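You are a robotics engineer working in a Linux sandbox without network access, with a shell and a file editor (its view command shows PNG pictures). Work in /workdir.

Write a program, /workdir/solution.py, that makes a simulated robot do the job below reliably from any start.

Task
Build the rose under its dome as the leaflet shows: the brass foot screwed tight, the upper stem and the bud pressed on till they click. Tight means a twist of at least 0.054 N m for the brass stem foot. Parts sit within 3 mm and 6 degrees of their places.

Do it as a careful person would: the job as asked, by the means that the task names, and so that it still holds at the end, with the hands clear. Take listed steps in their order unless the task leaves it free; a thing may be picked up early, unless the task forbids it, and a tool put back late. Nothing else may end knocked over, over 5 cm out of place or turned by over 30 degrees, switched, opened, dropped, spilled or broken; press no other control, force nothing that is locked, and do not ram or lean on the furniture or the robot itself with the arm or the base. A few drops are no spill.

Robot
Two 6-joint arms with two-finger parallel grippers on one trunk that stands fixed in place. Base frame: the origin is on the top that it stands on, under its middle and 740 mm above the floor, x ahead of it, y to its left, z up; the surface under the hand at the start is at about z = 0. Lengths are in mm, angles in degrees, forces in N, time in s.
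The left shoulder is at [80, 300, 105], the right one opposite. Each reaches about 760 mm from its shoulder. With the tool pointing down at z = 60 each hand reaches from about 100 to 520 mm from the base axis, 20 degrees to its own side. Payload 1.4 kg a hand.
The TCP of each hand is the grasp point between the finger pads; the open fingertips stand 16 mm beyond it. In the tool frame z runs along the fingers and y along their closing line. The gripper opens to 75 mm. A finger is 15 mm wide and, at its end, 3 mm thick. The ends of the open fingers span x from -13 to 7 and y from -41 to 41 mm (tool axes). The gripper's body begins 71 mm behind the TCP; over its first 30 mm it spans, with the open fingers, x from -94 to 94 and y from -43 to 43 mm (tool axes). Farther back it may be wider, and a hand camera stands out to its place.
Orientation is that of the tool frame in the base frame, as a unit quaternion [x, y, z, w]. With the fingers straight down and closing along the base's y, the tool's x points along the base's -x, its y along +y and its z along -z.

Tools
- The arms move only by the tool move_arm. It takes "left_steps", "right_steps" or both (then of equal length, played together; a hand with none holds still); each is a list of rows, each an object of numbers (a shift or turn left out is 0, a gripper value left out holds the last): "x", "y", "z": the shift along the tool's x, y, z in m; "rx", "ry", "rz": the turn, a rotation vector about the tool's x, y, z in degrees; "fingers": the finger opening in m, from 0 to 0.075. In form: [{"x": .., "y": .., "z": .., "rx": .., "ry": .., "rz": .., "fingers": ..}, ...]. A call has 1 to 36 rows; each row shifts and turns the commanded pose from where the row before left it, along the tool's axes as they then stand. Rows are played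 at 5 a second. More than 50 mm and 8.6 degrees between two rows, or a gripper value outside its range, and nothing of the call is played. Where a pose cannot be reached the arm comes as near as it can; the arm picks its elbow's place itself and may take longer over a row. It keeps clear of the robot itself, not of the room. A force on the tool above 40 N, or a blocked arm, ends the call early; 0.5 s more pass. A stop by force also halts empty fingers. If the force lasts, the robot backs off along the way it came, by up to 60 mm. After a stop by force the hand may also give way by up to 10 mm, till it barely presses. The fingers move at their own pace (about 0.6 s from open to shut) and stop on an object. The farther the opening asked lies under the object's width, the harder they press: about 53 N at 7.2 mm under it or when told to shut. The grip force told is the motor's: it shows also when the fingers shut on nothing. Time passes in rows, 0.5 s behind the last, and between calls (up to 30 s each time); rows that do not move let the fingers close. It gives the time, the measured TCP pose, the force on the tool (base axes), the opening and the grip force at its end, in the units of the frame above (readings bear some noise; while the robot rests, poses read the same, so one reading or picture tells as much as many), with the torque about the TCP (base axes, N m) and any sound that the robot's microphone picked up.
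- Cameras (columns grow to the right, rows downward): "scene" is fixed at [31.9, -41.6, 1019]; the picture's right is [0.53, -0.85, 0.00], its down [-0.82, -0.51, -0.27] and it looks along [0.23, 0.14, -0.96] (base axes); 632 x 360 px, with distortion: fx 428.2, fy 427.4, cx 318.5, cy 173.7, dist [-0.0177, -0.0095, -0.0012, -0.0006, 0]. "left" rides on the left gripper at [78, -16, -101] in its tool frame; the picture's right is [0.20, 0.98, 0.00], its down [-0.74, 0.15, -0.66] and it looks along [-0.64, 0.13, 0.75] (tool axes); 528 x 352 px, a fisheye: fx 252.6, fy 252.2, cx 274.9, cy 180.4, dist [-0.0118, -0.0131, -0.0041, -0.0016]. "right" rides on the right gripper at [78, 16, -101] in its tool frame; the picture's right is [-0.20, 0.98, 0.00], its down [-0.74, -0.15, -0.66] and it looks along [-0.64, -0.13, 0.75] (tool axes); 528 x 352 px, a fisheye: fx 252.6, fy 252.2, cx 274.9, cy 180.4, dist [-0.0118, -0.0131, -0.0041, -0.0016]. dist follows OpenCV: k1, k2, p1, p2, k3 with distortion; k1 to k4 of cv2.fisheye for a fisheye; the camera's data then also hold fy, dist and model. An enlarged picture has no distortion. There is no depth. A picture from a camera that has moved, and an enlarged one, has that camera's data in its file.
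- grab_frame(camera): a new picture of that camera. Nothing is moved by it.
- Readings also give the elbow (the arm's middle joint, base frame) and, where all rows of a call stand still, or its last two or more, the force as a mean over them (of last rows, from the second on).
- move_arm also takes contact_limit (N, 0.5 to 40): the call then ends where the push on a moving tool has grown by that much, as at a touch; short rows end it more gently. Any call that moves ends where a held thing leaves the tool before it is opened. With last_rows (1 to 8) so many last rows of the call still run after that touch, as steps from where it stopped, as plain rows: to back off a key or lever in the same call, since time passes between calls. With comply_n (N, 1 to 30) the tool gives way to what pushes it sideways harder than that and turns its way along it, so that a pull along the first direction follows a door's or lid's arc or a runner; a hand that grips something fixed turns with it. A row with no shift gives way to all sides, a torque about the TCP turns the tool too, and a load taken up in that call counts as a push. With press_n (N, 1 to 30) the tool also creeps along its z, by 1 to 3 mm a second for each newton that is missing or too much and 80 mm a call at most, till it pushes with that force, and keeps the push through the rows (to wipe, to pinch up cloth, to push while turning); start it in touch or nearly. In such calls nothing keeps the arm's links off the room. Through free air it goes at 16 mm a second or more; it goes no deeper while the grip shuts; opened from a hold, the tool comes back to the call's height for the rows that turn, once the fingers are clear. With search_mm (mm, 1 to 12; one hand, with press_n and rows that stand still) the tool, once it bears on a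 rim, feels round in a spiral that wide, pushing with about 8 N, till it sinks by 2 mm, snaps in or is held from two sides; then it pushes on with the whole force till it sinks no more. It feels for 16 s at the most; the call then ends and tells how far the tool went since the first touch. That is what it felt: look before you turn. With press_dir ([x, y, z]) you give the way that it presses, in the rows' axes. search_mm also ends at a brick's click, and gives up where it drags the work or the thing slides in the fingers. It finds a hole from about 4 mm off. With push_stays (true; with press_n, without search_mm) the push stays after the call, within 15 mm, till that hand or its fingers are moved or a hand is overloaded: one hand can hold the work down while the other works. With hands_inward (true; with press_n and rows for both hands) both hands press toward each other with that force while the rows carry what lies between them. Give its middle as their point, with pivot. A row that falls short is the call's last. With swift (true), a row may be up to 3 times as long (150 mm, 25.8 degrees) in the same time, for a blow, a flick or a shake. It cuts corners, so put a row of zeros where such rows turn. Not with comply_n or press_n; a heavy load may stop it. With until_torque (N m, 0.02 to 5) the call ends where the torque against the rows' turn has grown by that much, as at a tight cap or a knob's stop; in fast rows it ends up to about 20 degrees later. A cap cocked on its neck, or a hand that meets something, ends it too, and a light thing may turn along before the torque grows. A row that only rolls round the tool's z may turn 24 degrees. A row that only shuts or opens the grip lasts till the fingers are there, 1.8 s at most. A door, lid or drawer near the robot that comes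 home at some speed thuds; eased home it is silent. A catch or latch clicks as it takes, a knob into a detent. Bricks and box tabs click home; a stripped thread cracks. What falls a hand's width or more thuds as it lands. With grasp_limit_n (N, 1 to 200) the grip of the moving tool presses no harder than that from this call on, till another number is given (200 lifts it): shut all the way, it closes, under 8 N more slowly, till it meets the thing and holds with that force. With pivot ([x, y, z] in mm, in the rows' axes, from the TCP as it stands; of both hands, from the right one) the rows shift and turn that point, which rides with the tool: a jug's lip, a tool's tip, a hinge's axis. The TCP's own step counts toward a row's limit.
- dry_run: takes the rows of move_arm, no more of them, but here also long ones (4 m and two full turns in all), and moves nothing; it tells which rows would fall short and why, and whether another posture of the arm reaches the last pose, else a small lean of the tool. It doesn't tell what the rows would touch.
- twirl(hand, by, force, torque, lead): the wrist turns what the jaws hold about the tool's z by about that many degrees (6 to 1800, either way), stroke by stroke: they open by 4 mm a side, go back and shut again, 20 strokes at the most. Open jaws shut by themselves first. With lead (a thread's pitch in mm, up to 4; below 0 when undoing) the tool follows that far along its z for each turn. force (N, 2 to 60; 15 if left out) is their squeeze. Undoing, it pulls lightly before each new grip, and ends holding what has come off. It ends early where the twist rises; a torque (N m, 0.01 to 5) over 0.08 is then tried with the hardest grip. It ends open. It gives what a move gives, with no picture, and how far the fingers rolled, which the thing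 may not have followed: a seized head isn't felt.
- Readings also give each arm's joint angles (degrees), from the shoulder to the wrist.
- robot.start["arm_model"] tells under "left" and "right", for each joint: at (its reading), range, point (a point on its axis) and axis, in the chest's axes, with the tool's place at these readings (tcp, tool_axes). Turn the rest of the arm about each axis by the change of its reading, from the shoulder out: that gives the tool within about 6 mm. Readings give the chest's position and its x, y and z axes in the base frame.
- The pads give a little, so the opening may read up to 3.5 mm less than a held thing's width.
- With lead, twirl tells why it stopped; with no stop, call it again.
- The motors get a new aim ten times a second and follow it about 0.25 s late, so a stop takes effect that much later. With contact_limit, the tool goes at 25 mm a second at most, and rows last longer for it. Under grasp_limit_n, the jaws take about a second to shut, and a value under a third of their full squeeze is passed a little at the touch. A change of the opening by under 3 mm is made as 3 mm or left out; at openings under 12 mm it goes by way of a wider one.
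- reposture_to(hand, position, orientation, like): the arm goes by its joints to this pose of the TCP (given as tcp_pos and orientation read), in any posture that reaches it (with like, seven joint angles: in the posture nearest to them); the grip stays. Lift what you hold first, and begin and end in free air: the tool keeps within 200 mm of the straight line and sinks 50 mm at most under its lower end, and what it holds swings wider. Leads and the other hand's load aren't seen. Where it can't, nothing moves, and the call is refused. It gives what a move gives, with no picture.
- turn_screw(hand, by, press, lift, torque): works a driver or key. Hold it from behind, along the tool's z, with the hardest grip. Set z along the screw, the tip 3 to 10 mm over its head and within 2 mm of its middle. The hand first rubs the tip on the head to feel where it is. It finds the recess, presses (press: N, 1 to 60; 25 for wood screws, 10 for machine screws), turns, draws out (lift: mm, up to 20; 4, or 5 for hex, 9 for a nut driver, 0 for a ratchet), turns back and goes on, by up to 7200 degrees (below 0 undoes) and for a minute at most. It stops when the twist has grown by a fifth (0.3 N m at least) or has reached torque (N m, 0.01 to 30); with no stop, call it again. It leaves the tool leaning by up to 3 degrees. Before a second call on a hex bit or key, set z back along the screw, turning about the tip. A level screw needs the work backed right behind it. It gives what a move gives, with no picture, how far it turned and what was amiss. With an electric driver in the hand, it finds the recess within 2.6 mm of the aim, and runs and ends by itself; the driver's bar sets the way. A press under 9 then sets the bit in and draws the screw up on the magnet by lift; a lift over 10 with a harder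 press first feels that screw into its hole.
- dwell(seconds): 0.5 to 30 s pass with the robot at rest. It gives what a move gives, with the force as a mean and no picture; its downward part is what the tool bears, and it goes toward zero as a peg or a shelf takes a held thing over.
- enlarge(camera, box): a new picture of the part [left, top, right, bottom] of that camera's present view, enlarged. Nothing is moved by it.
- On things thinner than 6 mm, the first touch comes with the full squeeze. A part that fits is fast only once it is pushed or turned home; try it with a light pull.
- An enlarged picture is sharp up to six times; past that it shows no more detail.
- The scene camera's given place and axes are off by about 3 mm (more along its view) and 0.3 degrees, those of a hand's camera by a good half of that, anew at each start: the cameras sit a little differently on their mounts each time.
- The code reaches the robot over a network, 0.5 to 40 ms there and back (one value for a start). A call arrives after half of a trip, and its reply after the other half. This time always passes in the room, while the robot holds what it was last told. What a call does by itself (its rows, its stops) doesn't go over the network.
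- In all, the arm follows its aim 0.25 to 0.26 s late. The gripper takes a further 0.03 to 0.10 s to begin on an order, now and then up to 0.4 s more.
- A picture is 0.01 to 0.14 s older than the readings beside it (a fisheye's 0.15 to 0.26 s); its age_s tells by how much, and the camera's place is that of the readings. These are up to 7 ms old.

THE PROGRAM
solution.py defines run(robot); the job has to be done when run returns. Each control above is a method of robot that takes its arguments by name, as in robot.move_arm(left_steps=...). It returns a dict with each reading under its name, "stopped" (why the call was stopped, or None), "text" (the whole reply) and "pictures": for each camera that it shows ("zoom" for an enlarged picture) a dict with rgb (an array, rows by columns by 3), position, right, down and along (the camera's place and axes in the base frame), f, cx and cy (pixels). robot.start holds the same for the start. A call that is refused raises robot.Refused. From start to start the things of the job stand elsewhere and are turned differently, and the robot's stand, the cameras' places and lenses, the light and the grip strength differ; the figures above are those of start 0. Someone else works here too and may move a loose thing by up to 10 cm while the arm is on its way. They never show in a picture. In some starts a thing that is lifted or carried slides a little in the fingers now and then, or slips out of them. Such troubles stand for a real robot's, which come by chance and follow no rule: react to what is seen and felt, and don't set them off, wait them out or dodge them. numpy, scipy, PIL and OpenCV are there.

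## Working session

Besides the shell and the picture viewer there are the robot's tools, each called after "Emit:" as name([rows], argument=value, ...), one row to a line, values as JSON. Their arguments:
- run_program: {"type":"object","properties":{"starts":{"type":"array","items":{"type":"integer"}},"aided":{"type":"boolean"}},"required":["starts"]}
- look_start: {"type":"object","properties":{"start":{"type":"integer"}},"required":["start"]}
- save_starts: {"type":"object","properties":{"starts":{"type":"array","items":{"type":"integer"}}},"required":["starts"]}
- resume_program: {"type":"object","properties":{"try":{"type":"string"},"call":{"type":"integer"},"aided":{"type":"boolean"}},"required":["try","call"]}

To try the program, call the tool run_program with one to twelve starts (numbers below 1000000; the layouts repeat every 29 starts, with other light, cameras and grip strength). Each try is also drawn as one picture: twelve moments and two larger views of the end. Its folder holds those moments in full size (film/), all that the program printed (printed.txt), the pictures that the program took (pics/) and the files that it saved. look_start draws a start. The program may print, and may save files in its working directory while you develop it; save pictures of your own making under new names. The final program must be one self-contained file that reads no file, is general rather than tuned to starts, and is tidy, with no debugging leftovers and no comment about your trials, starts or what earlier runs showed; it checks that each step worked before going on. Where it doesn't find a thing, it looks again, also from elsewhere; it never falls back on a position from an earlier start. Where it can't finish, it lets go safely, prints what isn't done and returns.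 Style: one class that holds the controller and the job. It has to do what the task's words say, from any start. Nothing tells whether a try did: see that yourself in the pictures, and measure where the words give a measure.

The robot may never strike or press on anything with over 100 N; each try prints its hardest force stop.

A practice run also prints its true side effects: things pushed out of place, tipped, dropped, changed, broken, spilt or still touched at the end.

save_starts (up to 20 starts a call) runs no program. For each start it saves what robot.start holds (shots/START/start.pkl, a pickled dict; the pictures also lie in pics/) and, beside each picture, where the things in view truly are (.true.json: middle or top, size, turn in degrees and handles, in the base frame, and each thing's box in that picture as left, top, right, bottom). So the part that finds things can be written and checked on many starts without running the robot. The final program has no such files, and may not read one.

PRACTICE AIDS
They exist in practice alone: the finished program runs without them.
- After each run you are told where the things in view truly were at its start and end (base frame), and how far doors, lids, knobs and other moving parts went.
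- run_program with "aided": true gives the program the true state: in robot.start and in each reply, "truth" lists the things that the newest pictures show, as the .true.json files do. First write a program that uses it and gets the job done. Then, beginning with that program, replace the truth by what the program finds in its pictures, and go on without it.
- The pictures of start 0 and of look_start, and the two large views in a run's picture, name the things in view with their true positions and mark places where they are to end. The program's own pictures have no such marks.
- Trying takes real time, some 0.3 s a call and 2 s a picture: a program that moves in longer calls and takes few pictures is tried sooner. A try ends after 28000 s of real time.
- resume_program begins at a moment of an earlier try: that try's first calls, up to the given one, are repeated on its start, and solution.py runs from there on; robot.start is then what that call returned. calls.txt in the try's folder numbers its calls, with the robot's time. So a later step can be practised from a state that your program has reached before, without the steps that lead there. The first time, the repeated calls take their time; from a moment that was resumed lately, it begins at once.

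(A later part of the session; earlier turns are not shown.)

```bash
cd /workdir; cat src/g_plan.py src/h_handle.py
```

```text
    # ---- Planning ----

    def whim(self, scores):
        """Chance that is added to feasible choices: the more, the oftener the same trouble has come."""
        return self.random.uniform(0, min(6 * self.repeats ** 2, 90), np.shape(scores)) * (np.asarray(scores) > 2)

    def rate(self, hand, poses, back=STANDOFF, lift=LIFT, **options):
        """How roomy each tool pose is, drawn back and lifted as well; below zero it can't be taken."""
        score = np.full(len(poses), 30.)
        for way in (poses, shifted(poses, lift * UP), backed(poses, back)):
            live = np.flatnonzero(score > 0)
            q, gap = self.room(hand, way[live], planned=True, **options)
            spare = np.minimum(gap - 4, 2.5 * (self.joint_margin(hand, q) - 3.5))
            spare = np.minimum(spare, 30 - 0.1 * np.nan_to_num(abs(q[:, 4:] - [90, 0]).sum(1)))
            score[live] = np.minimum(score[live], spare)
        return score

    def rate_seat(self, hand, name, grasp, ignore=()):
        """The best score with which a part in this grasp goes on its seat, and the tool's pose there."""
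        shape, poses = PARTS[name], self.seat(name) @ pose(turn(2, SPINS)) @ grasp
        scores = self.rate(hand, poses, lift=shape.entry + 16, opening=shape.grip.release, ignore=[name, *ignore])
        return scores.max(), poses[(scores + self.whim(scores) / 2).argmax()]

    def plan_pick(self, name, T, ignore=()):
        """The best way to take a part at pose T.

        It is direct if an upright part can then go on its seat, or another one can be handed over."""
        shape, plans, upright = PARTS[name], [], tilt_of(T) < 45
        if upright:
            ways = [(shape.grip, shape.tilts, True), (shape.grip, (-24, -12, 0, 24, 36, 48), False)]
        else:
            ways = [(shape.below, np.arange(-75, -256, -10), True), (shape.grip, np.arange(50, 311, 10), False)]
        for hand, (grip, tilts, direct) in product(HANDS, ways):
            spins = SPINS[::3] if name == 'leaf' else SPINS if upright else np.arange(0, 360, 4)
            grasps = grasp_pose(grip, *grid(tilts, spins))
            poses, scores = T @ grasps, np.full(len(grasps), -99.)
            down = poses[:, 2, 2] < -0.25
            scores[down] = self.rate(hand, poses[down], opening=grip.opening, ignore=[name, *ignore])
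            scores = scores.reshape(len(tilts), -1)
            for rank, tilt in enumerate(tilts):
                if name == 'leaf':
                    on_blade = spins % 120 != 60 if tilt else spins % 60 != 0
                    scores[rank, on_blade] = np.minimum(scores[rank, on_blade] - 2, 0.05 * scores[rank, on_blade] - 6)
                k = rank * len(spins) + (scores[rank] + self.whim(scores[rank]) / 3).argmax()
                score = scores.flat[k]
                if upright and direct and score > 0:
                    score = min(score, self.rate_seat(hand, name, grasps[k], ignore)[0])
                cost = 1.8 * rank if upright and direct else 0.08 * angle_between(poses[k, :3, 2], -UP)
                cost += 0.3 * max(0, 28 - abs(tilt + 180))
                bonus = 30 + direct * (30 if upright or name in self.parked else min(2 * score, 30))
                worth = min(score, AMPLE) + 0.1 * score - cost + bonus * (score > 0)
                plans.append(SimpleNamespace(name=name, hand=hand, grip=grip, grasp=grasps[k], score=score, worth=worth,
                                             direct=direct and score > 0))
                plans[-1].tilt = tilt  # dev
        return max(plans, key=lambda plan: plan.worth + self.whim(plan.score))

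    def free_spots(self, name):
        """Places on the board for a part, and how much room it has at each."""
        x, y = grid(np.arange(-110, 111, 22), np.arange(-286, 287, 22))
        radius, local = max(PARTS[name].radius, 25), np.c_[x, y]
        inside = (abs(local) < BOARD_HALF[:2] - radius - 12).all(1)
        inside &= norm(local[:, None] - BOARD_PEGS).min(1) > radius + 12
        spots = apply(self.board, np.c_[local, np.full(len(x), BOARD_TOP)][inside])
        gaps = self.thing_distances(spots + 10 * UP, set(self.things) - {name}) - radius
        return spots[gaps > 10], gaps[gaps > 10]

    def plan_parking(self, hand, lean=0):
        """A pose on the board for the load, best a near one from which the work can go on.

        Where the hand has no room for that, the load leans by as little as will do."""
        load, best = self.held[hand], (-np.inf, None)
        spots, gaps = self.free_spots(load.name)
        upward = unit(np.cross((load.rest @ inverse(load.pose))[:3, 2], -UP))
        rest = grounded(load.name, rotation(lean * upward) @ load.rest[:3, :3]) if lean else load.rest
        poses = pose(turn(2, SPINS[::3]), spots[:, None]) @ rest
        scores = self.rate(hand, poses.reshape(-1, 4, 4) @ inverse(load.pose), opening=load.grip.release)
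        scores = scores.reshape(len(spots), -1)
        scores = np.where(scores > 0, np.minimum(scores, AMPLE) + self.random.uniform(0, 2, scores.shape), -999)
        worth = scores.max(1) - 0.02 * norm(spots - self.tool(hand)[:3, 3])
        worth += 0.3 * np.minimum(gaps, 150) if load.name == 'dome' else 0.15 * np.minimum(gaps, 50)
        order = np.argsort(-worth - self.random.uniform(0, 5, len(spots)))
        for k in order[worth[order] > -500][:20]:
            T = poses[k, scores[k].argmax()]
            onward = self.plan_pick(load.name, T)
            best = max(best, (worth[k] + onward.worth, T), key=lambda item: item[0])
            if onward.direct and onward.score > 10:
                break
        if best[1] is None and lean < 70 and load.name in LOOSE:
            return self.plan_parking(hand, lean + 12)
        if best[1] is None:
            raise RuntimeError('no place to put the %s down' % PARTS[load.name].title)
        self.note('parking', load.name, best[1][:3, 3], best[0])  # dev
        return best[1]

    def plan_meeting(self, giver, count=12000):
        """A low pose for the load at which the other hand can take it from its top, and that hand's grasp."""
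        taker, load = OTHER[giver], self.held[giver]
        grip = PARTS[load.name].above
        tilts, spins = grid((0, 12, 24), SPINS[::6] if load.name == 'leaf' else SPINS[::2])
        grasps = grasp_pose(grip, tilts, spins)
        mine, theirs = hand_spheres(giver, load.grip.release), hand_spheres(taker, grip.opening)
        apart = sphere_gap(apply(inverse(load.pose), mine[0]), mine[1], apply(grasps, theirs[0]), theirs[1])
        attitudes = Rotation.from_quat(self.random.normal(size=(count, 4))).as_matrix()
        attitudes *= np.where(attitudes[:, 2:, 2:] > 0.2, [1, -1, -1], 1)
        places = self.random.uniform(size=(count, 3)) ** [1, 1, 1.7]
        giving = pose(attitudes, [170, -220, 55] + places * [270, 440, 260])
        room = self.rate(giver, giving, 50, 10, opening=load.grip.release) - 6
        m, k = [a.astype(int) for a in grid(np.flatnonzero(room > 0), np.flatnonzero(apart > min(8, apart.max() - 1)))]
        taking = giving[m] @ load.pose @ grasps[k]
        q = self.solve(taker, taking)
        worth = 0.5 * np.minimum(apart[k], 20) - 0.06 * giving[m, 2, 3] - 0.25 * tilts[k]
        score = np.minimum(room[m], 2.5 * self.joint_margin(taker, q) - 15)
        few = np.argsort(-np.where(score > 0, worth + np.minimum(score, AMPLE), -999))[:1000]
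        arms = self.spheres(giver, self.solve(giver, giving[m[few]]), 30, None), self.spheres(taker, q[few], 30, None)
        gap = sphere_gap(*[a for centres, radii, _ in arms for a in (centres[:, radii > 20], radii[radii > 20])])
        score = np.minimum(score[few], self.rate(taker, taking[few], 70, 10, opening=grip.opening) - 6)
        score = np.fmin(score, gap - 10)
        best = few[np.where(score > 0, np.minimum(score, AMPLE) + worth[few], -999).argmax()]
        self.note('meeting', load.name, giving[m[best], :3, 3], 'tilt', tilts[k[best]], 'apart', apart[k[best]], 'n', (score > 0).sum(), score[few == best])  # dev
        if score.max() > 0:
            return giving[m[best]], grasps[k[best]]
        if count > 30000:
            raise RuntimeError('the hands have no place to meet')
        return self.plan_meeting(giver, 3 * count)

    def plan_screwing(self):
        """Hand, tilt and the widest range of spins with which the foot can be held on its seat."""
        options, grip = [], PARTS['foot'].grip
        for hand, tilt in product(HANDS, (0, 6, -6, 12, -12)):
            poses = self.seat('foot', 2) @ grasp_pose(grip, tilt, SPINS)
            free = self.rate(hand, poses, 10, 10, opening=grip.opening, ignore=['foot']) > 4
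            roll, run = self.solve(hand, poses)[:, 5], 0
            for k in range(2 * len(SPINS)):
                joined = abs(roll[k % len(SPINS)] - roll[(k - 1) % len(SPINS)]) < 40
                run = free[k % len(SPINS)] * (run * joined + 1)
                if run > 3:
                    span = 10. * min(run - 1, 17)
                    options.append((span - 6 * abs(tilt) + 2 * self.whim(run), hand, tilt, 10. * k - span, 10. * k))
        if not options:
            raise RuntimeError('no room to turn the foot')
        return max(options)[1:]

    # ---- Taking and placing ----

    def pick(self, hand, name, grip, grasp, standoffs=(STANDOFF, 10)):
        """Closes in on a part by sight and grips it; grasp is the tool's pose in the part's frame."""
        self.grip(hand, grip.opening)
        self.go_to(hand, backed(self.things[name] @ grasp, standoffs[0]))
        for standoff, reach in zip(standoffs, (10, 4, 3)):
            if standoff < standoffs[0]:
                self.slide(hand, backed(self.things[name] @ grasp, standoff), 5)
            self.measure(hand, name, reach, covariance(reach, reach / 2 if self.held[OTHER[hand]] else 1.5, 2, 4))
        self.settle(hand, backed(self.things[name] @ grasp, 5), weights=(1.2, 1.2, 0.8, 0.5, 0.5, 0.15))
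        self.close_on(hand, name, grip, self.things[name] @ grasp)

    def close_on(self, hand, name, grip, tool):
        """Goes the last bit to a tool pose and grips the part there."""
        self.settle(hand, tool, weights=(1.2, 1.2, 1.2, 0.5, 0.5, 0.15), tries=4, learn=False)
        if grip.push:
            self.follow(hand, [self.joints(hand)], learn=False, push=grip.push)
        width = self.grip(hand, 0, grip.force)
        self.note('gripped', name, hand, width, 'miss', self.tool(hand)[:3, 3] - tool[:3, 3])  # dev
        if not -4.5 < width - grip.width < 7:
            self.grip(hand, grip.opening)
            raise RuntimeError('the fingers missed the %s' % PARTS[name].title)
        T = self.things.pop(name)
        rest = grounded(name, T[:3, :3]) if tilt_of(T) > 45 and not self.held[OTHER[hand]] else np.eye(4)
        taken = inverse(self.tool(hand)) @ T
        self.held[hand] = SimpleNamespace(name=name, pose=taken, taken=taken, grip=grip, rest=rest, worn=0)

    def lift(self, plan):
        """Takes a part up."""
        hand = plan.hand
        self.note('lift', plan.name, hand, 'tilt', plan.tilt, 'score', plan.score, 'direct', plan.direct)  # dev
        self.lookout(OTHER[hand])
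        self.pick(hand, plan.name, plan.grip, plan.grasp)
        self.slide(hand, shifted(self.tool(hand), LIFT * UP), 5)
        self.measure_load(hand, hand)

    def open_up(self, hand):
        """Lets the load go where it is."""
        load = self.held[hand]
        if not self.held[OTHER[hand]]:
            self.things[load.name] = self.tool(hand) @ load.pose
        self.held[hand] = None
        self.relax(hand)
        self.grip(hand, load.grip.release, 8)

    def let_go(self, hand):
        self.open_up(hand)
        self.slide(hand, backed(self.tool(hand), 8), 2, learn=False)
        self.slide(hand, backed(self.tool(hand), STANDOFF - 8), 5)

    def hand_over(self, giver):
        """Passes a part that is held by its lower end to the other hand, which takes its top."""
        taker, load = OTHER[giver], self.held[giver]
        load.worn += 1
        self.lookout(taker)
        giving, grasp = self.plan_meeting(giver)
        self.go_to(giver, giving)
        self.measure_load(giver, giver)
        self.things[load.name] = self.tool(giver) @ load.pose
        self.pick(taker, load.name, PARTS[load.name].above, grasp, (70, STANDOFF, 10))
        self.let_go(giver)
        self.measure_load(taker, taker)

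    def tool_for(self, hand, T, spun):
        """The tool pose that puts the load at T, turned about its axis as near as can be to the tool pose spun."""
        grasp = self.held[hand].pose
        R = spun[:3, :3] @ grasp[:3, :3]
        return pose(swing(R[:, 2], T[:3, 2]) @ R, T[:3, 3]) @ inverse(grasp)

    def seat(self, name, above=0.):
        return self.things['plinth'] @ pose(None, [0, 0, PARTS[name].seat + above])

    def offset(self, hand, target):
        """Where the load is, counted from a target pose."""
        return (self.tool(hand) @ self.held[hand].pose - target)[:3, 3]

    def round_rose(self, hand):
        """Whether the hand holds the dome, and that stands round the rose."""
        aside, height = np.split(self.offset(hand, self.seat('dome')), [2])
        return self.held[hand].name == 'dome' and norm(aside) < 25 and height < PARTS['dome'].entry

    def nudge(self, hand, T, spun, push=0.):
        """Takes one small step that brings the load toward the pose T."""
        q = self.trim(hand, self.tool_for(hand, T, spun), self.held[hand].pose[:3, 3], (2, 2, 1.2, 0.7, 0.7, 0.1))[1]
        self.follow(hand, np.linspace(self.joints(hand), q, 4)[1:], learn=False, push=push)

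    def lower(self, hand, target, spun, stop, patience):
        """Lowers the load in small steps, and pecks round where it catches; gives the height that is left."""
        height, stuck, aside = self.offset(hand, target)[2], 0, np.zeros(3)
        for _ in range(40 + int(max(height - 25, 0) / 2)):
            if height < stop or stuck >= (patience if height > stop + 2 else min(patience, 3)):
                break
            if not stuck:
                caught = self.offset(hand, target) * [1, 1, 0]
            if stuck > 1 and height > stop + 2:
                aside = caught / 2 + 0.75 * np.sqrt(stuck - 1) * turn(2, 137.5 * stuck)[:, 0]
                self.nudge(hand, shifted(target, (height + 1.5) * UP + aside), spun)
            self.nudge(hand, shifted(target, max(height - 2.5, stop - 1) * UP + aside), spun, min(stuck, 2))
            now = self.offset(hand, target)[2]
            self.note('  down', stuck, self.offset(hand, target), 'ft', self.readings[hand + '_ft_force'])  # dev
            height, stuck = min(height, now), 0 if height - now > 0.7 else stuck + 1
        return height

    def park(self, hand):
        """Puts the load down on a free spot of the board, upright if it is held by its top."""
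        load = self.held[hand]
        if self.round_rose(hand):
            self.lower(hand, self.seat('dome'), self.tool(hand), 1, 2)
            return self.let_go(hand)
        self.lookout(OTHER[hand])
        target = self.plan_parking(hand)
        spun = target @ inverse(load.pose)
        self.go_to(hand, shifted(spun, 25 * UP))
        if load.worn < 5:
            self.measure_load(hand, hand)
        goal = self.tool_for(hand, target, spun)
        self.slide(hand, shifted(goal, 8 * UP), 4)
        self.settle(hand, shifted(goal, 5 * UP), load.pose[:3, 3], (0.4, 0.4, 0.5, 0.7, 0.7, 0.1))
        target[:2, 3] += self.offset(hand, target)[:2]
        self.lower(hand, target, spun, -4, 2)
        self.let_go(hand)
        self.parked.add(load.name)
        R = self.things.pop(load.name)[:3, :3]
        if angle_between(target[2, :3], load.rest[2, :3]) < 1:
            self.things[load.name] = pose(swing(R[:, 2], target[:3, 2]) @ R, target[:3, 3])
            self.measure(hand, load.name, 6, covariance(4, 1.5, 1, 5))

    def align(self, hand, eye, spun, above, tolerance):
        """Brings the load over its seat by sight."""
        load = self.held[hand]
        weights, point = np.array([1, 1, 0.27, 0.4, 0.4, 0.07]) / tolerance, load.pose[:3, 3]
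        for _ in range(4):
            self.measure_plinth(eye, [self.measure_load(hand, eye, 0.5)])
            goal, point = self.tool_for(hand, self.seat(load.name, above), spun), load.pose[:3, 3]
            self.note('offset', load.name, self.offset(hand, self.seat(load.name)), tilt_of(self.tool(hand) @ load.pose))  # dev
            if self.trim(hand, goal, point, weights)[0] < 1:
                return
            if norm(goal[:3, 3] - self.tool(hand)[:3, 3]) > 14:
                self.slide(hand, goal, 4)
            self.settle(hand, goal, point, 1.35 * weights)

    def press(self, hand):
        """Pushes the load down with a growing force; tells whether it clicked."""
        self.relax(hand)
        q, unloaded, clicks, force = self.joints(hand), self.aim[hand] - self.biased[hand], self.clicks, 4
        with suppress(RuntimeError):
            while force < 38 and self.clicks == clicks:
                self.play(hand, [unloaded + self.bias(hand, q, force + more) for more in (1, 2, 3, 4, 4, 4)])
                force += 4
                self.note('  press', force, self.readings[hand + '_ft_force'], self.clicks - clicks)  # dev
            self.play(hand, [unloaded + self.bias(hand, q, less) for less in np.linspace(force, 0, 8)])
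        return self.clicks > clicks

    def mount_load(self, hand, spun):
        """Carries the load over its seat, lowers it, presses it home if it has to click, and lets go."""
        load = self.held[hand]
        name, shape = load.name, PARTS[load.name]
        eye = OTHER[hand] if name == 'dome' else hand
        load.worn += 1
        if self.round_rose(hand):
            spun = self.tool(hand)
        else:
            over = self.tool_for(hand, self.seat(name, shape.entry + 16), spun)
            if norm(self.offset(hand, self.seat(name))[:2]) < 15:
                self.slide(hand, shifted(self.tool(hand), (over - self.tool(hand))[2, 3] * UP), 4, learn=False)
            else:
                self.lookout(OTHER[hand])
            self.go_to(hand, over)
        if name == 'dome':
            self.look_at(eye, apply(self.seat(name), 125 * UP), (260, 330), (10, 40))
            for above in (shape.entry + 4, 100, 50):
                if above < self.offset(hand, self.seat(name))[2] + 15:
                    self.align(hand, eye, spun, above, 2.5)
        self.align(hand, eye, spun, *((14, 1.1) if name == 'dome' else (shape.entry + 5, 0.67)))
        clicks = self.clicks
        height = self.lower(hand, self.seat(name), spun, shape.stop, 6 if name == 'dome' else 12)
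        self.note('lowered', name, height)  # dev
        if height > shape.stop + 2:
            raise RuntimeError('the %s does not go down to its seat' % shape.title)
        if name in CLICKING:
            if self.clicks == clicks and not self.press(hand):
                raise RuntimeError('the %s did not click' % shape.title)
            self.built.append(name)
        if self.held[hand]:
            self.let_go(hand)
        if name in self.built:
            return self.set_plinth(self.things['plinth'])
        self.check_seat(eye, name)

    def seat_offset(self, eye, name):
        """Looks at a part on the plinth; gives its pose counted from its seat."""
        self.measure_plinth(eye)
        T = inverse(self.seat(name)) @ self.things.get(name, self.seat(name))
        self.things[name] = self.seat(name, np.clip(T[2, 3], 0, 4)) @ pose(swing(T[:3, 2], UP) @ T[:3, :3])
        self.measure(eye, name, 6, covariance(6 if name == 'dome' else 1.2, 4, 2.5, 8))
        return inverse(self.seat(name)) @ self.things[name]

    def is_seated(self, name):
        T, (height, tilt) = inverse(self.seat(name)) @ self.things[name], SEATED[name]
        return norm(T[:2, 3]) < 4.5 and abs(T[2, 3]) < height and tilt_of(T) < tilt

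    def check_seat(self, eye, name, in_view=True):
        """Counts a part as built once it is seen on its seat, the dome from two sides; in doubt it looks again."""
        shape, needed = PARTS[name], 1 + (name == 'dome')
        for again in (not in_view, True, True):
            self.find('plinth')
            if again:
                self.lookout(OTHER[eye])
                self.look_at(eye, self.seat(name, shape.middle)[:3, 3], np.array([150, 220]) + 1.2 * shape.middle,
                             (15, 45), [self.joints(eye)])
            with suppress(RuntimeError):
                T = self.seat_offset(eye, name)
                self.note('seated', name, T[:3, 3], tilt_of(T))  # dev
                needed -= self.is_seated(name)
            if not needed:
                self.built.append(name)
                return self.set_plinth(self.things['plinth'])
        raise RuntimeError('the %s does not sit right' % shape.title)

    # ---- Screwing ----

    def swing_round(self, hand, tilt, start, end, height, sink=0., **options):
        """Turns the tool about the foot's axis from one spin to another."""
        t = np.linspace(0, 1, 3 + int(abs(end - start) / 6.5))[1:]
        grasps = grasp_pose(PARTS['foot'].grip, tilt, start + (end - start) * t)
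        path = self.solve(hand, self.seat('foot') @ pose(None, (height - sink * t)[:, None] * UP) @ grasps)
        if self.joint_margin(hand, path).min() < -1:
            raise RuntimeError('out of reach for the %s arm' % hand)
        self.follow(hand, path, **options)

    def spin_of(self, hand, near):
        """How the tool is turned about the foot's axis."""
        across = (inverse(self.seat('foot')) @ self.tool(hand))[:3, 1]
        return near + (heading_of(across) + 90 - near) % 360 - 180

    def stroke(self, hand, tilt, spin, end, height, idle):
        """Turns the gripped foot clockwise, near its seat bit by bit; tells whether the twist rose and stayed up.

        idle gathers the twist that is read while the foot runs free. The push keeps the plinth from turning."""
        firm = 0
        while firm == 1 or (not firm and spin > end):
            step = 3 if firm else min(spin - end, 18 if height < 0.9 else 360)
            self.swing_round(hand, tilt, spin, spin - step, height, step / 360, learn=False, push=10)
            spin, height, twist = spin - step, height - step / 360, self.readings[hand + '_moment'][2]
            self.note('  turn', spin, twist, np.median(idle), self.opening(hand))  # dev
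            firm = (firm + 1) * (twist > np.median(idle) + NIP)
            if height > 0.9 or twist < np.median(idle) + NIP / 2:
                idle.append(twist)
        return firm > 1

    def screw(self):
        """Turns the foot home stroke by stroke, till it is felt to be tight and seen to be down."""
        hand, tilt, low, high = self.plan_screwing()
        self.note('screwing', hand, tilt, low, high)  # dev
        grip, idle, tight = copy(PARTS['foot'].grip), [0.07], False
        grasp = grasp_pose(grip, tilt, high)
        self.lookout(OTHER[hand])
        self.grip(hand, grip.opening)
        self.go_to(hand, backed(self.seat('foot') @ grasp, STANDOFF))
        for stroke in range(30):
            height = self.seat_height(hand)
            self.note('stroke', stroke, 'height', height, 'tight', tight, idle[-1])  # dev
            if tight and height < 1.8:
                self.tight = True
                return self.slide(hand, backed(self.tool(hand), STANDOFF), 4)
            if stroke:
                self.swing_round(hand, tilt, self.spin_of(hand, (low + high) / 2), high, height)
            else:
                self.slide(hand, backed(self.seat('foot', height) @ grasp, 5), 4)
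            self.measure_plinth(hand)
            self.things['foot'] = self.seat('foot', height)
            grip.force += 2 * (stroke > 13)
            try:
                self.close_on(hand, 'foot', grip, self.things['foot'] @ grasp)
                tight = self.stroke(hand, tilt, high, low, height, idle)
            finally:
                self.set_plinth(self.things['plinth'])
                if self.held[hand]:
                    self.open_up(hand)
        raise RuntimeError('the foot did not come tight')

    def seat_height(self, hand):
        """How far the foot stands above its seat."""
        self.built.remove('foot')
        try:
            return self.seat_offset(hand, 'foot')[2, 3]
        finally:
            self.built.append('foot')
```

```bash
cd /workdir; cat src/e_look.py
```

```text
    # ---- Pictures ----

    def picture_mount(self, hand, picture):
        """The camera's pose in the tool, as the picture gives it."""
        R = Rotation.from_matrix(np.c_[picture['right'], picture['down'], picture['along']]).as_matrix()
        return inverse(forward(hand, self.read[hand])) @ pose(R, picture['position'])

    @staticmethod
    def picture_view(picture, camera):
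        """A picture with its camera's data, and a mask of what is free to be used."""
        image = cv2.GaussianBlur(np.sqrt(np.asarray(picture['rgb'], np.float32)), (0, 0), 0.8)
        view = SimpleNamespace(image=image, free=np.zeros(image.shape[:2], np.float32), edges=None, paints=None,
                               pose=camera, f=picture['f'], centre=np.array([picture['cx'], picture['cy']]), dist=None)
        view.free[3:-3, 3:-3] = 1
        if picture.get('model') == 'fisheye':
            view.dist, (v, u) = np.array(picture['dist']), np.indices(view.free.shape)
            view.free[(v > 265) | (np.hypot(u - view.centre[0], v - view.centre[1]) > view.f)] = 0
        return view

    def camera(self, hand, links, errors):
        """The true pose of a hand's camera."""
        tool = self.base_pose(hand, errors) @ forward(hand, links + self.deviation(hand, links, errors))
        return tool @ self.mount[hand] @ pose(rotation(errors[9:12]), errors[6:9])

    def come_to_rest(self, hand):
        for _ in range(4):
            before = self.read[hand]
            if self.resting[hand]:
                return
            self.call('dwell', seconds=0.5)
            self.resting[hand] = abs(self.read[hand] - before).max() < 0.15

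    def aimed_lens(self, hand):
        self.lens[hand].pose = self.camera(hand, self.links(hand), self.errors[hand])
        return self.lens[hand]

    def in_sight(self, hand, point):
        lens = self.aimed_lens(hand)
        return visible(lens, project(lens, point[None]))[0]

    def take(self, hand, point=None, radius=None, masked=True):
        """A picture by the hand's camera: the whole of it, or enlarged round a point."""
        self.come_to_rest(hand)
        lens, links = self.aimed_lens(hand), self.links(hand)
        distance = np.inf if point is None else norm(point - lens.pose[:3, 3])
        if point is None:
            picture = self.call('grab_frame', camera=hand)['pictures'][hand]
        else:
            half = max(36, lens.f * np.arctan(radius / distance))
            low, high = np.maximum(lens.centre - lens.f, 0), np.minimum(lens.centre + lens.f, lens.free.shape[::-1])
            middle = np.clip(project(lens, point), low + 30, high - 30)
            box = np.r_[np.maximum(middle - half, low), np.minimum(middle + half, high)]
            picture = self.call('enlarge', camera=hand, box=[int(v) for v in box])['pictures']['zoom']
        view = self.picture_view(picture, lens.pose)
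        view.hand, view.links = hand, links
        if masked:
            mask_fingers(view, self.tool(hand), self.opening(hand))
            self.mask_arm(view, OTHER[hand], distance)
        return view

    def mask_arm(self, view, hand, within):
        """Masks what of an arm is within that distance of the camera."""
        mask_fingers(view, self.tool(hand), self.opening(hand), within)
        centres, radii, _ = self.spheres(hand, self.joints(hand), self.opening(hand), None)
        for centre, radius in zip(centres, radii):
            if radius and norm(centre - view.pose[:3, 3]) < within:
                cover(view, centre + ring(radius, 0, 12) @ swing(UP, centre - view.pose[:3, 3]).T)

    def glance(self, hand):
        """Takes a wide picture and keeps it for the search."""
        self.glances.append(self.take(hand))
        return self.glances[-1]

    def close_up(self, hand, name, T, reach):
        shape = PARTS[name]
        view = self.take(hand, apply(T, [0, 0, shape.middle]), np.hypot(shape.radius, shape.middle) + reach)
        read_colours(view, {other: U for other, U in self.things.items() if other != name})
        return view

    def viewpoints(self, hand, point, distance, elevation, count=2000):
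        """Joint angles of free poses from which the camera sees the point beyond the fingertips."""
        u = self.random.uniform(size=(7, count))
        R = (turn(2, heading_of(point - arm_base(hand)) + 50 * u[0] - 25) @ turn(1, 10 - 75 * u[1])
             @ turn(0, 60 * u[2] - 30) @ DOWNWARD @ turn(2, 200 * u[3] - 100))
        ray = unit(np.c_[0.5 * u[4] - 0.25, -0.22 - 0.25 * u[5], np.ones(count)]) @ self.mount[hand][:3, :3].T
        seen = self.mount[hand][:3, 3] + ray * (distance[0] + (distance[1] - distance[0]) * u[6])[:, None]
        poses = pose(R, point - (R @ seen[..., None])[..., 0])
        steep = 90 - angle_between((R @ ray[..., None])[..., 0], -UP)
        q, gap = self.room(hand, poses[(steep > elevation[0]) & (steep < elevation[1])], margin=5)
        return q[gap > 15]

    def look_at(self, hand, point, distance, elevation=(25, 80), unlike=()):
        """Moves to a near viewpoint with a clear view, or to one whose joint angles differ most from those given."""
        for stretch in (1, 1.3, 1.7, 2.2):
            q = self.viewpoints(hand, point, np.array(distance) * stretch, elevation)
            if len(q) > 5:
                cost = norm((q - self.joints(hand)) * LEVERS)
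                if len(unlike):
                    cost = 0.02 * cost - norm((q[:, None] - np.array(unlike)) * [2, 1.5, 1.5, 1, 1, 0.6]).min(1)
                eyes = (self.tool(hand, q) @ self.mount[hand])[:, None, :3, 3]
                sight = point + (eyes - point) * np.linspace(0.25, 1, 10)[:, None]
                others = [name for name, T in self.things.items() if norm(T[:2, 3] - point[:2]) > 10]
                cost += 40 * np.maximum(20 - self.thing_distances(sight, others).min(1), 0)
                return self.travel(hand, q[np.argsort(cost - 8 * self.whim(cost))[:4]])
        raise RuntimeError('no viewpoint for the %s hand' % hand)

    def lookout(self, hand, q=HOME):
        """Goes to one of the high postures from which the camera overlooks the table."""
        if abs(self.read[hand] - q).max() > 3:
            self.travel(hand, [q + self.deviation(hand, q, self.errors[hand])])

    # ---- Calibration ----

    def measure_mount(self, hand):
        """Finds the camera's place on the hand from the outline of the open fingers."""
        self.grip(hand, 75)
        for q in (HOME, *LOOKOUTS):
            self.lookout(hand, q)
            view = self.take(hand, apply(self.tool(hand), [0, 0, 4]), 52, masked=False)
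            fit = locate(view, FINGERS, [self.tool(hand)], covariance(2.5, 2.5, 0.15, 0.15), 6)
            self.show(view, [(FINGERS, fit.pose)], 'fingers %.2f' % fit.quality)  # dev
            if fit.quality > 0.6:
                self.mount[hand] = inverse(fit.pose) @ view.pose
                break
        self.grip(hand, 30)

    def sight_plinth(self, hand, guess, reach):
        """Fits the plinth in an enlarged picture; tells whether it is there. The survey calibrates with each fit."""
        view = self.take(hand, apply(guess, [0, 0, 20]), 72 + reach)
        self.mask_built(view, guess)
        eye, ray, guesses = view.pose[:3, 3], guess[:3, 3] - view.pose[:3, 3], []
        for slip in (0, -2.5, 2.5, -5, 5, -7.5, 7.5) if reach > 15 and self.ceiling else (0,):
            R = rotation(slip * unit(np.cross(ray, UP)))
            guesses.append(pose(R.T, eye + ray * ray[2] / min((R @ ray)[2], ray[2] / 2)))
        fit = locate(view, PARTS['plinth'], guesses, covariance(15, 15, 4 if len(guesses) > 1 else 1), reach, keep=4)
        self.show(view, [(PARTS['plinth'], fit.pose)], 'plinth %.2f' % fit.quality)  # dev
        if fit.quality < 0.43 or fit.shown < 0.5:
            return False
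        self.set_plinth(fit.pose)
        if self.ceiling:
            spot, misfit = self.sightings[-1].spot if self.sightings else 0, self.misfit
            self.sightings.append(SimpleNamespace(hand=hand, links=view.links, spot=spot,
                                                  seen=inverse(view.pose) @ fit.pose))
            self.calibrate()
            if self.misfit > misfit + 15 and len(self.sightings) > 1:
                self.sightings[-1].spot += 1
                self.calibrate()
        return True

    def calibrate(self):
        """Finds joint offsets, camera mounts and bending such that all sightings show a level plinth on its spots."""
        spots, groups = self.sightings[-1].spot + 1, []
        for hand in HANDS:
            own = [(s.links, s.seen, s.spot) for s in self.sightings if s.hand == hand]
            if own:
                groups.append((hand, *map(np.array, zip(*own))))

        def errors_of(x):
            return dict(zip(HANDS, USUAL_ERRORS + x[:40].reshape(2, 20) * ERROR_SPREAD))

        def misses(x):
            errors, places = errors_of(x), np.c_[x[40:].reshape(-1, 2), np.full(spots, BOARD_TOP + 20)]
            out = [x[:40]]
            for hand, links, seen, spot in groups:
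                T = self.camera(hand, links, errors[hand]) @ seen
                noise = 0.2 + norm(seen[:, :3, 3])[:, None] / 700
                out.append(((T[:, :3, 3] + 20 * T[:, :3, 2] - places[spot]) / noise).ravel())
                out.append((np.degrees(T[:, :2, 2]) / 0.2).ravel())
            return np.concatenate(out)

        start = least_squares(misses, np.r_[np.zeros(40), np.tile(self.things['plinth'][:2, 3], spots)], max_nfev=4)
        found = least_squares(misses, start.x, loss='soft_l1', f_scale=2, ftol=1e-4)
        self.note('calibration', len(self.sightings), 'spots', spots, 'cost', found.cost, 'max', abs(found.fun[40:]).max(), found.x[3:6] * 2.5, found.x[23:26] * 2.5, found.x[-2:], level=2)  # dev
        self.errors, self.misfit = errors_of(found.x), found.cost
        self.base = {hand: self.base_pose(hand, self.errors[hand]) for hand in HANDS}
        self.set_plinth(pose(None, [*found.x[-2:], BOARD_TOP]))
        for view in self.glances:
            view.pose = self.camera(view.hand, view.links, self.errors[view.hand])

    def study_plinth(self, hand, distance):
        """Looks at the plinth from two postures that differ most from those before."""
        self.lookout(OTHER[hand])
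        sighted = 0
        for _ in range(5):
            known = [s.links for s in self.sightings if s.hand == hand]
            self.look_at(hand, apply(self.things['plinth'], [0, 0, 20]), distance, unlike=known)
            reach = 25 if len(known) < 4 else 10
            sighted += self.sight_plinth(hand, self.things['plinth'], reach) or self.seek_plinth(hand)
            if sighted > 1 and len(known) > 2:
                return

    # ---- Measuring ----

    def set_plinth(self, T):
        self.things['plinth'] = T
        for name in self.built:
            R = self.things.get(name, T)[:3, :3]
            self.things[name] = pose(swing(R[:, 2], T[:3, 2]) @ R, apply(T, PARTS[name].seat * UP))

    def mask_built(self, view, T):
        for name in self.built:
            if name != 'dome':
                mask_part(view, name, T @ pose(None, [0, 0, PARTS[name].seat]))

    def lose(self, name):
        """Gives up the belief in a thing's place."""
        self.things.pop(name, None)
        raise RuntimeError('the %s is not where it was' % PARTS[name].title)

    def standing(self, name, T):
        """The pose upright on the floor, if a part seems to stand there; else None."""
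        middle = apply(T, [0, 0, PARTS[name].middle])
        floor = self.floor_height(middle + ring(3.5, 0, 8)).max()
        if any(self.held.values()) or self.thing_distances(middle * [1, 1, 0] + 15 * UP, {'plinth'} - {name}) < 0:
            return None
        if tilt_of(T) < {'leaf': 3, 'moss': 6}.get(name, 11) and abs(T[2, 3] - floor) < 13:
            return pose(swing(T[:3, 2], UP) @ T[:3, :3], [*middle[:2], floor])
        return None

    def measure(self, hand, name, reach, spread):
        """Fits a part once more from where the hand is."""
        T = self.things[name]
        view, prior = self.close_up(hand, name, T, reach + 5), self.standing(name, T)
        if prior is not None:
            spread = covariance(reach, 1.2, 0.6, 4)
        fit = fit_part(view, name, T, T if prior is None else prior, spread, reach)
        self.report('measure', name, view, fit, T)  # dev
        if fit is None:
            self.lose(name)
        self.things[name] = fit.pose

    def measure_load(self, hand, eye, slack=1.):
        """Fits the part in a hand, in a picture by this or the other hand; gives the picture."""
        load = self.held[hand]
        middle, gripped = PARTS[load.name].middle * UP, load.grip.height * UP
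        self.come_to_rest(hand)
        for slack in (slack, 3):
            tool = self.tool(hand)
            view = self.close_up(eye, load.name, tool @ load.pose, 10 + 4 * slack)
            sizes = [2.5, 1, 2.5, 1.5, 5, 1.5] if eye == hand else [6, 6, 6, 4, 7, 4]
            A = np.kron(np.eye(2), tool[:3, :3]) * sizes * slack
            lever = (tool @ load.taken)[:3, :3] @ (middle - gripped)
            A[:3, 3:] = np.radians(np.cross(A[3:, 3:].T, lever)).T
            fit = fit_part(view, load.name, tool @ load.pose, tool @ load.taken, A @ A.T, 2 + 2.4 * sizes[0] * slack)
            self.report('load', load.name, view, fit, tool @ load.pose)  # dev
            if fit:
                load.pose = inverse(tool) @ fit.pose
                slid = inverse(load.taken) @ load.pose
                if norm(apply(slid, gripped) - gripped) > 4 or norm(rotvec(slid[:3, :3])) > 8:
                    load.taken = load.pose
                return view
        load.worn += 1
        self.grip(hand, 0, load.grip.force)
        raise RuntimeError('the %s is not seen in the hand' % PARTS[load.name].title)

    def measure_plinth(self, hand, close=(), reach=6):
        """Fits the plinth with what is built on it, past the part in the hand."""
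        shape, T, load = assembly(self.built), self.things['plinth'], self.held[hand]
        views = [self.take(hand, apply(T, [0, 0, 25]), 72 + reach), *close]
        for view in views if load else ():
            mask_part(view, load.name, self.tool(hand) @ load.pose)
            view.edges = None
        level, spread = pose(None, T[:3, 3]), covariance(reach, 3, 0.4)
        fit = locate(views[0], shape, [level], spread, reach)
        self.note('base', fit.quality, fit.shown, fit.pose[:3, 3] - T[:3, 3])  # dev
        if fit.quality < 0.3:
            self.show(views[0], [(shape, fit.pose)], 'nobase %.2f' % fit.quality)  # dev
            self.lose('plinth')
        fit = refine(views, shape, fit.pose, shifted(level, fit.pose[:3, 3] - T[:3, 3]), spread, (4, 2.5, 1.5, 1))
        for view in views: self.show(view, [(shape, fit.pose)], 'base %.2f' % fit.quality)  # dev
        self.set_plinth(fit.pose)
```

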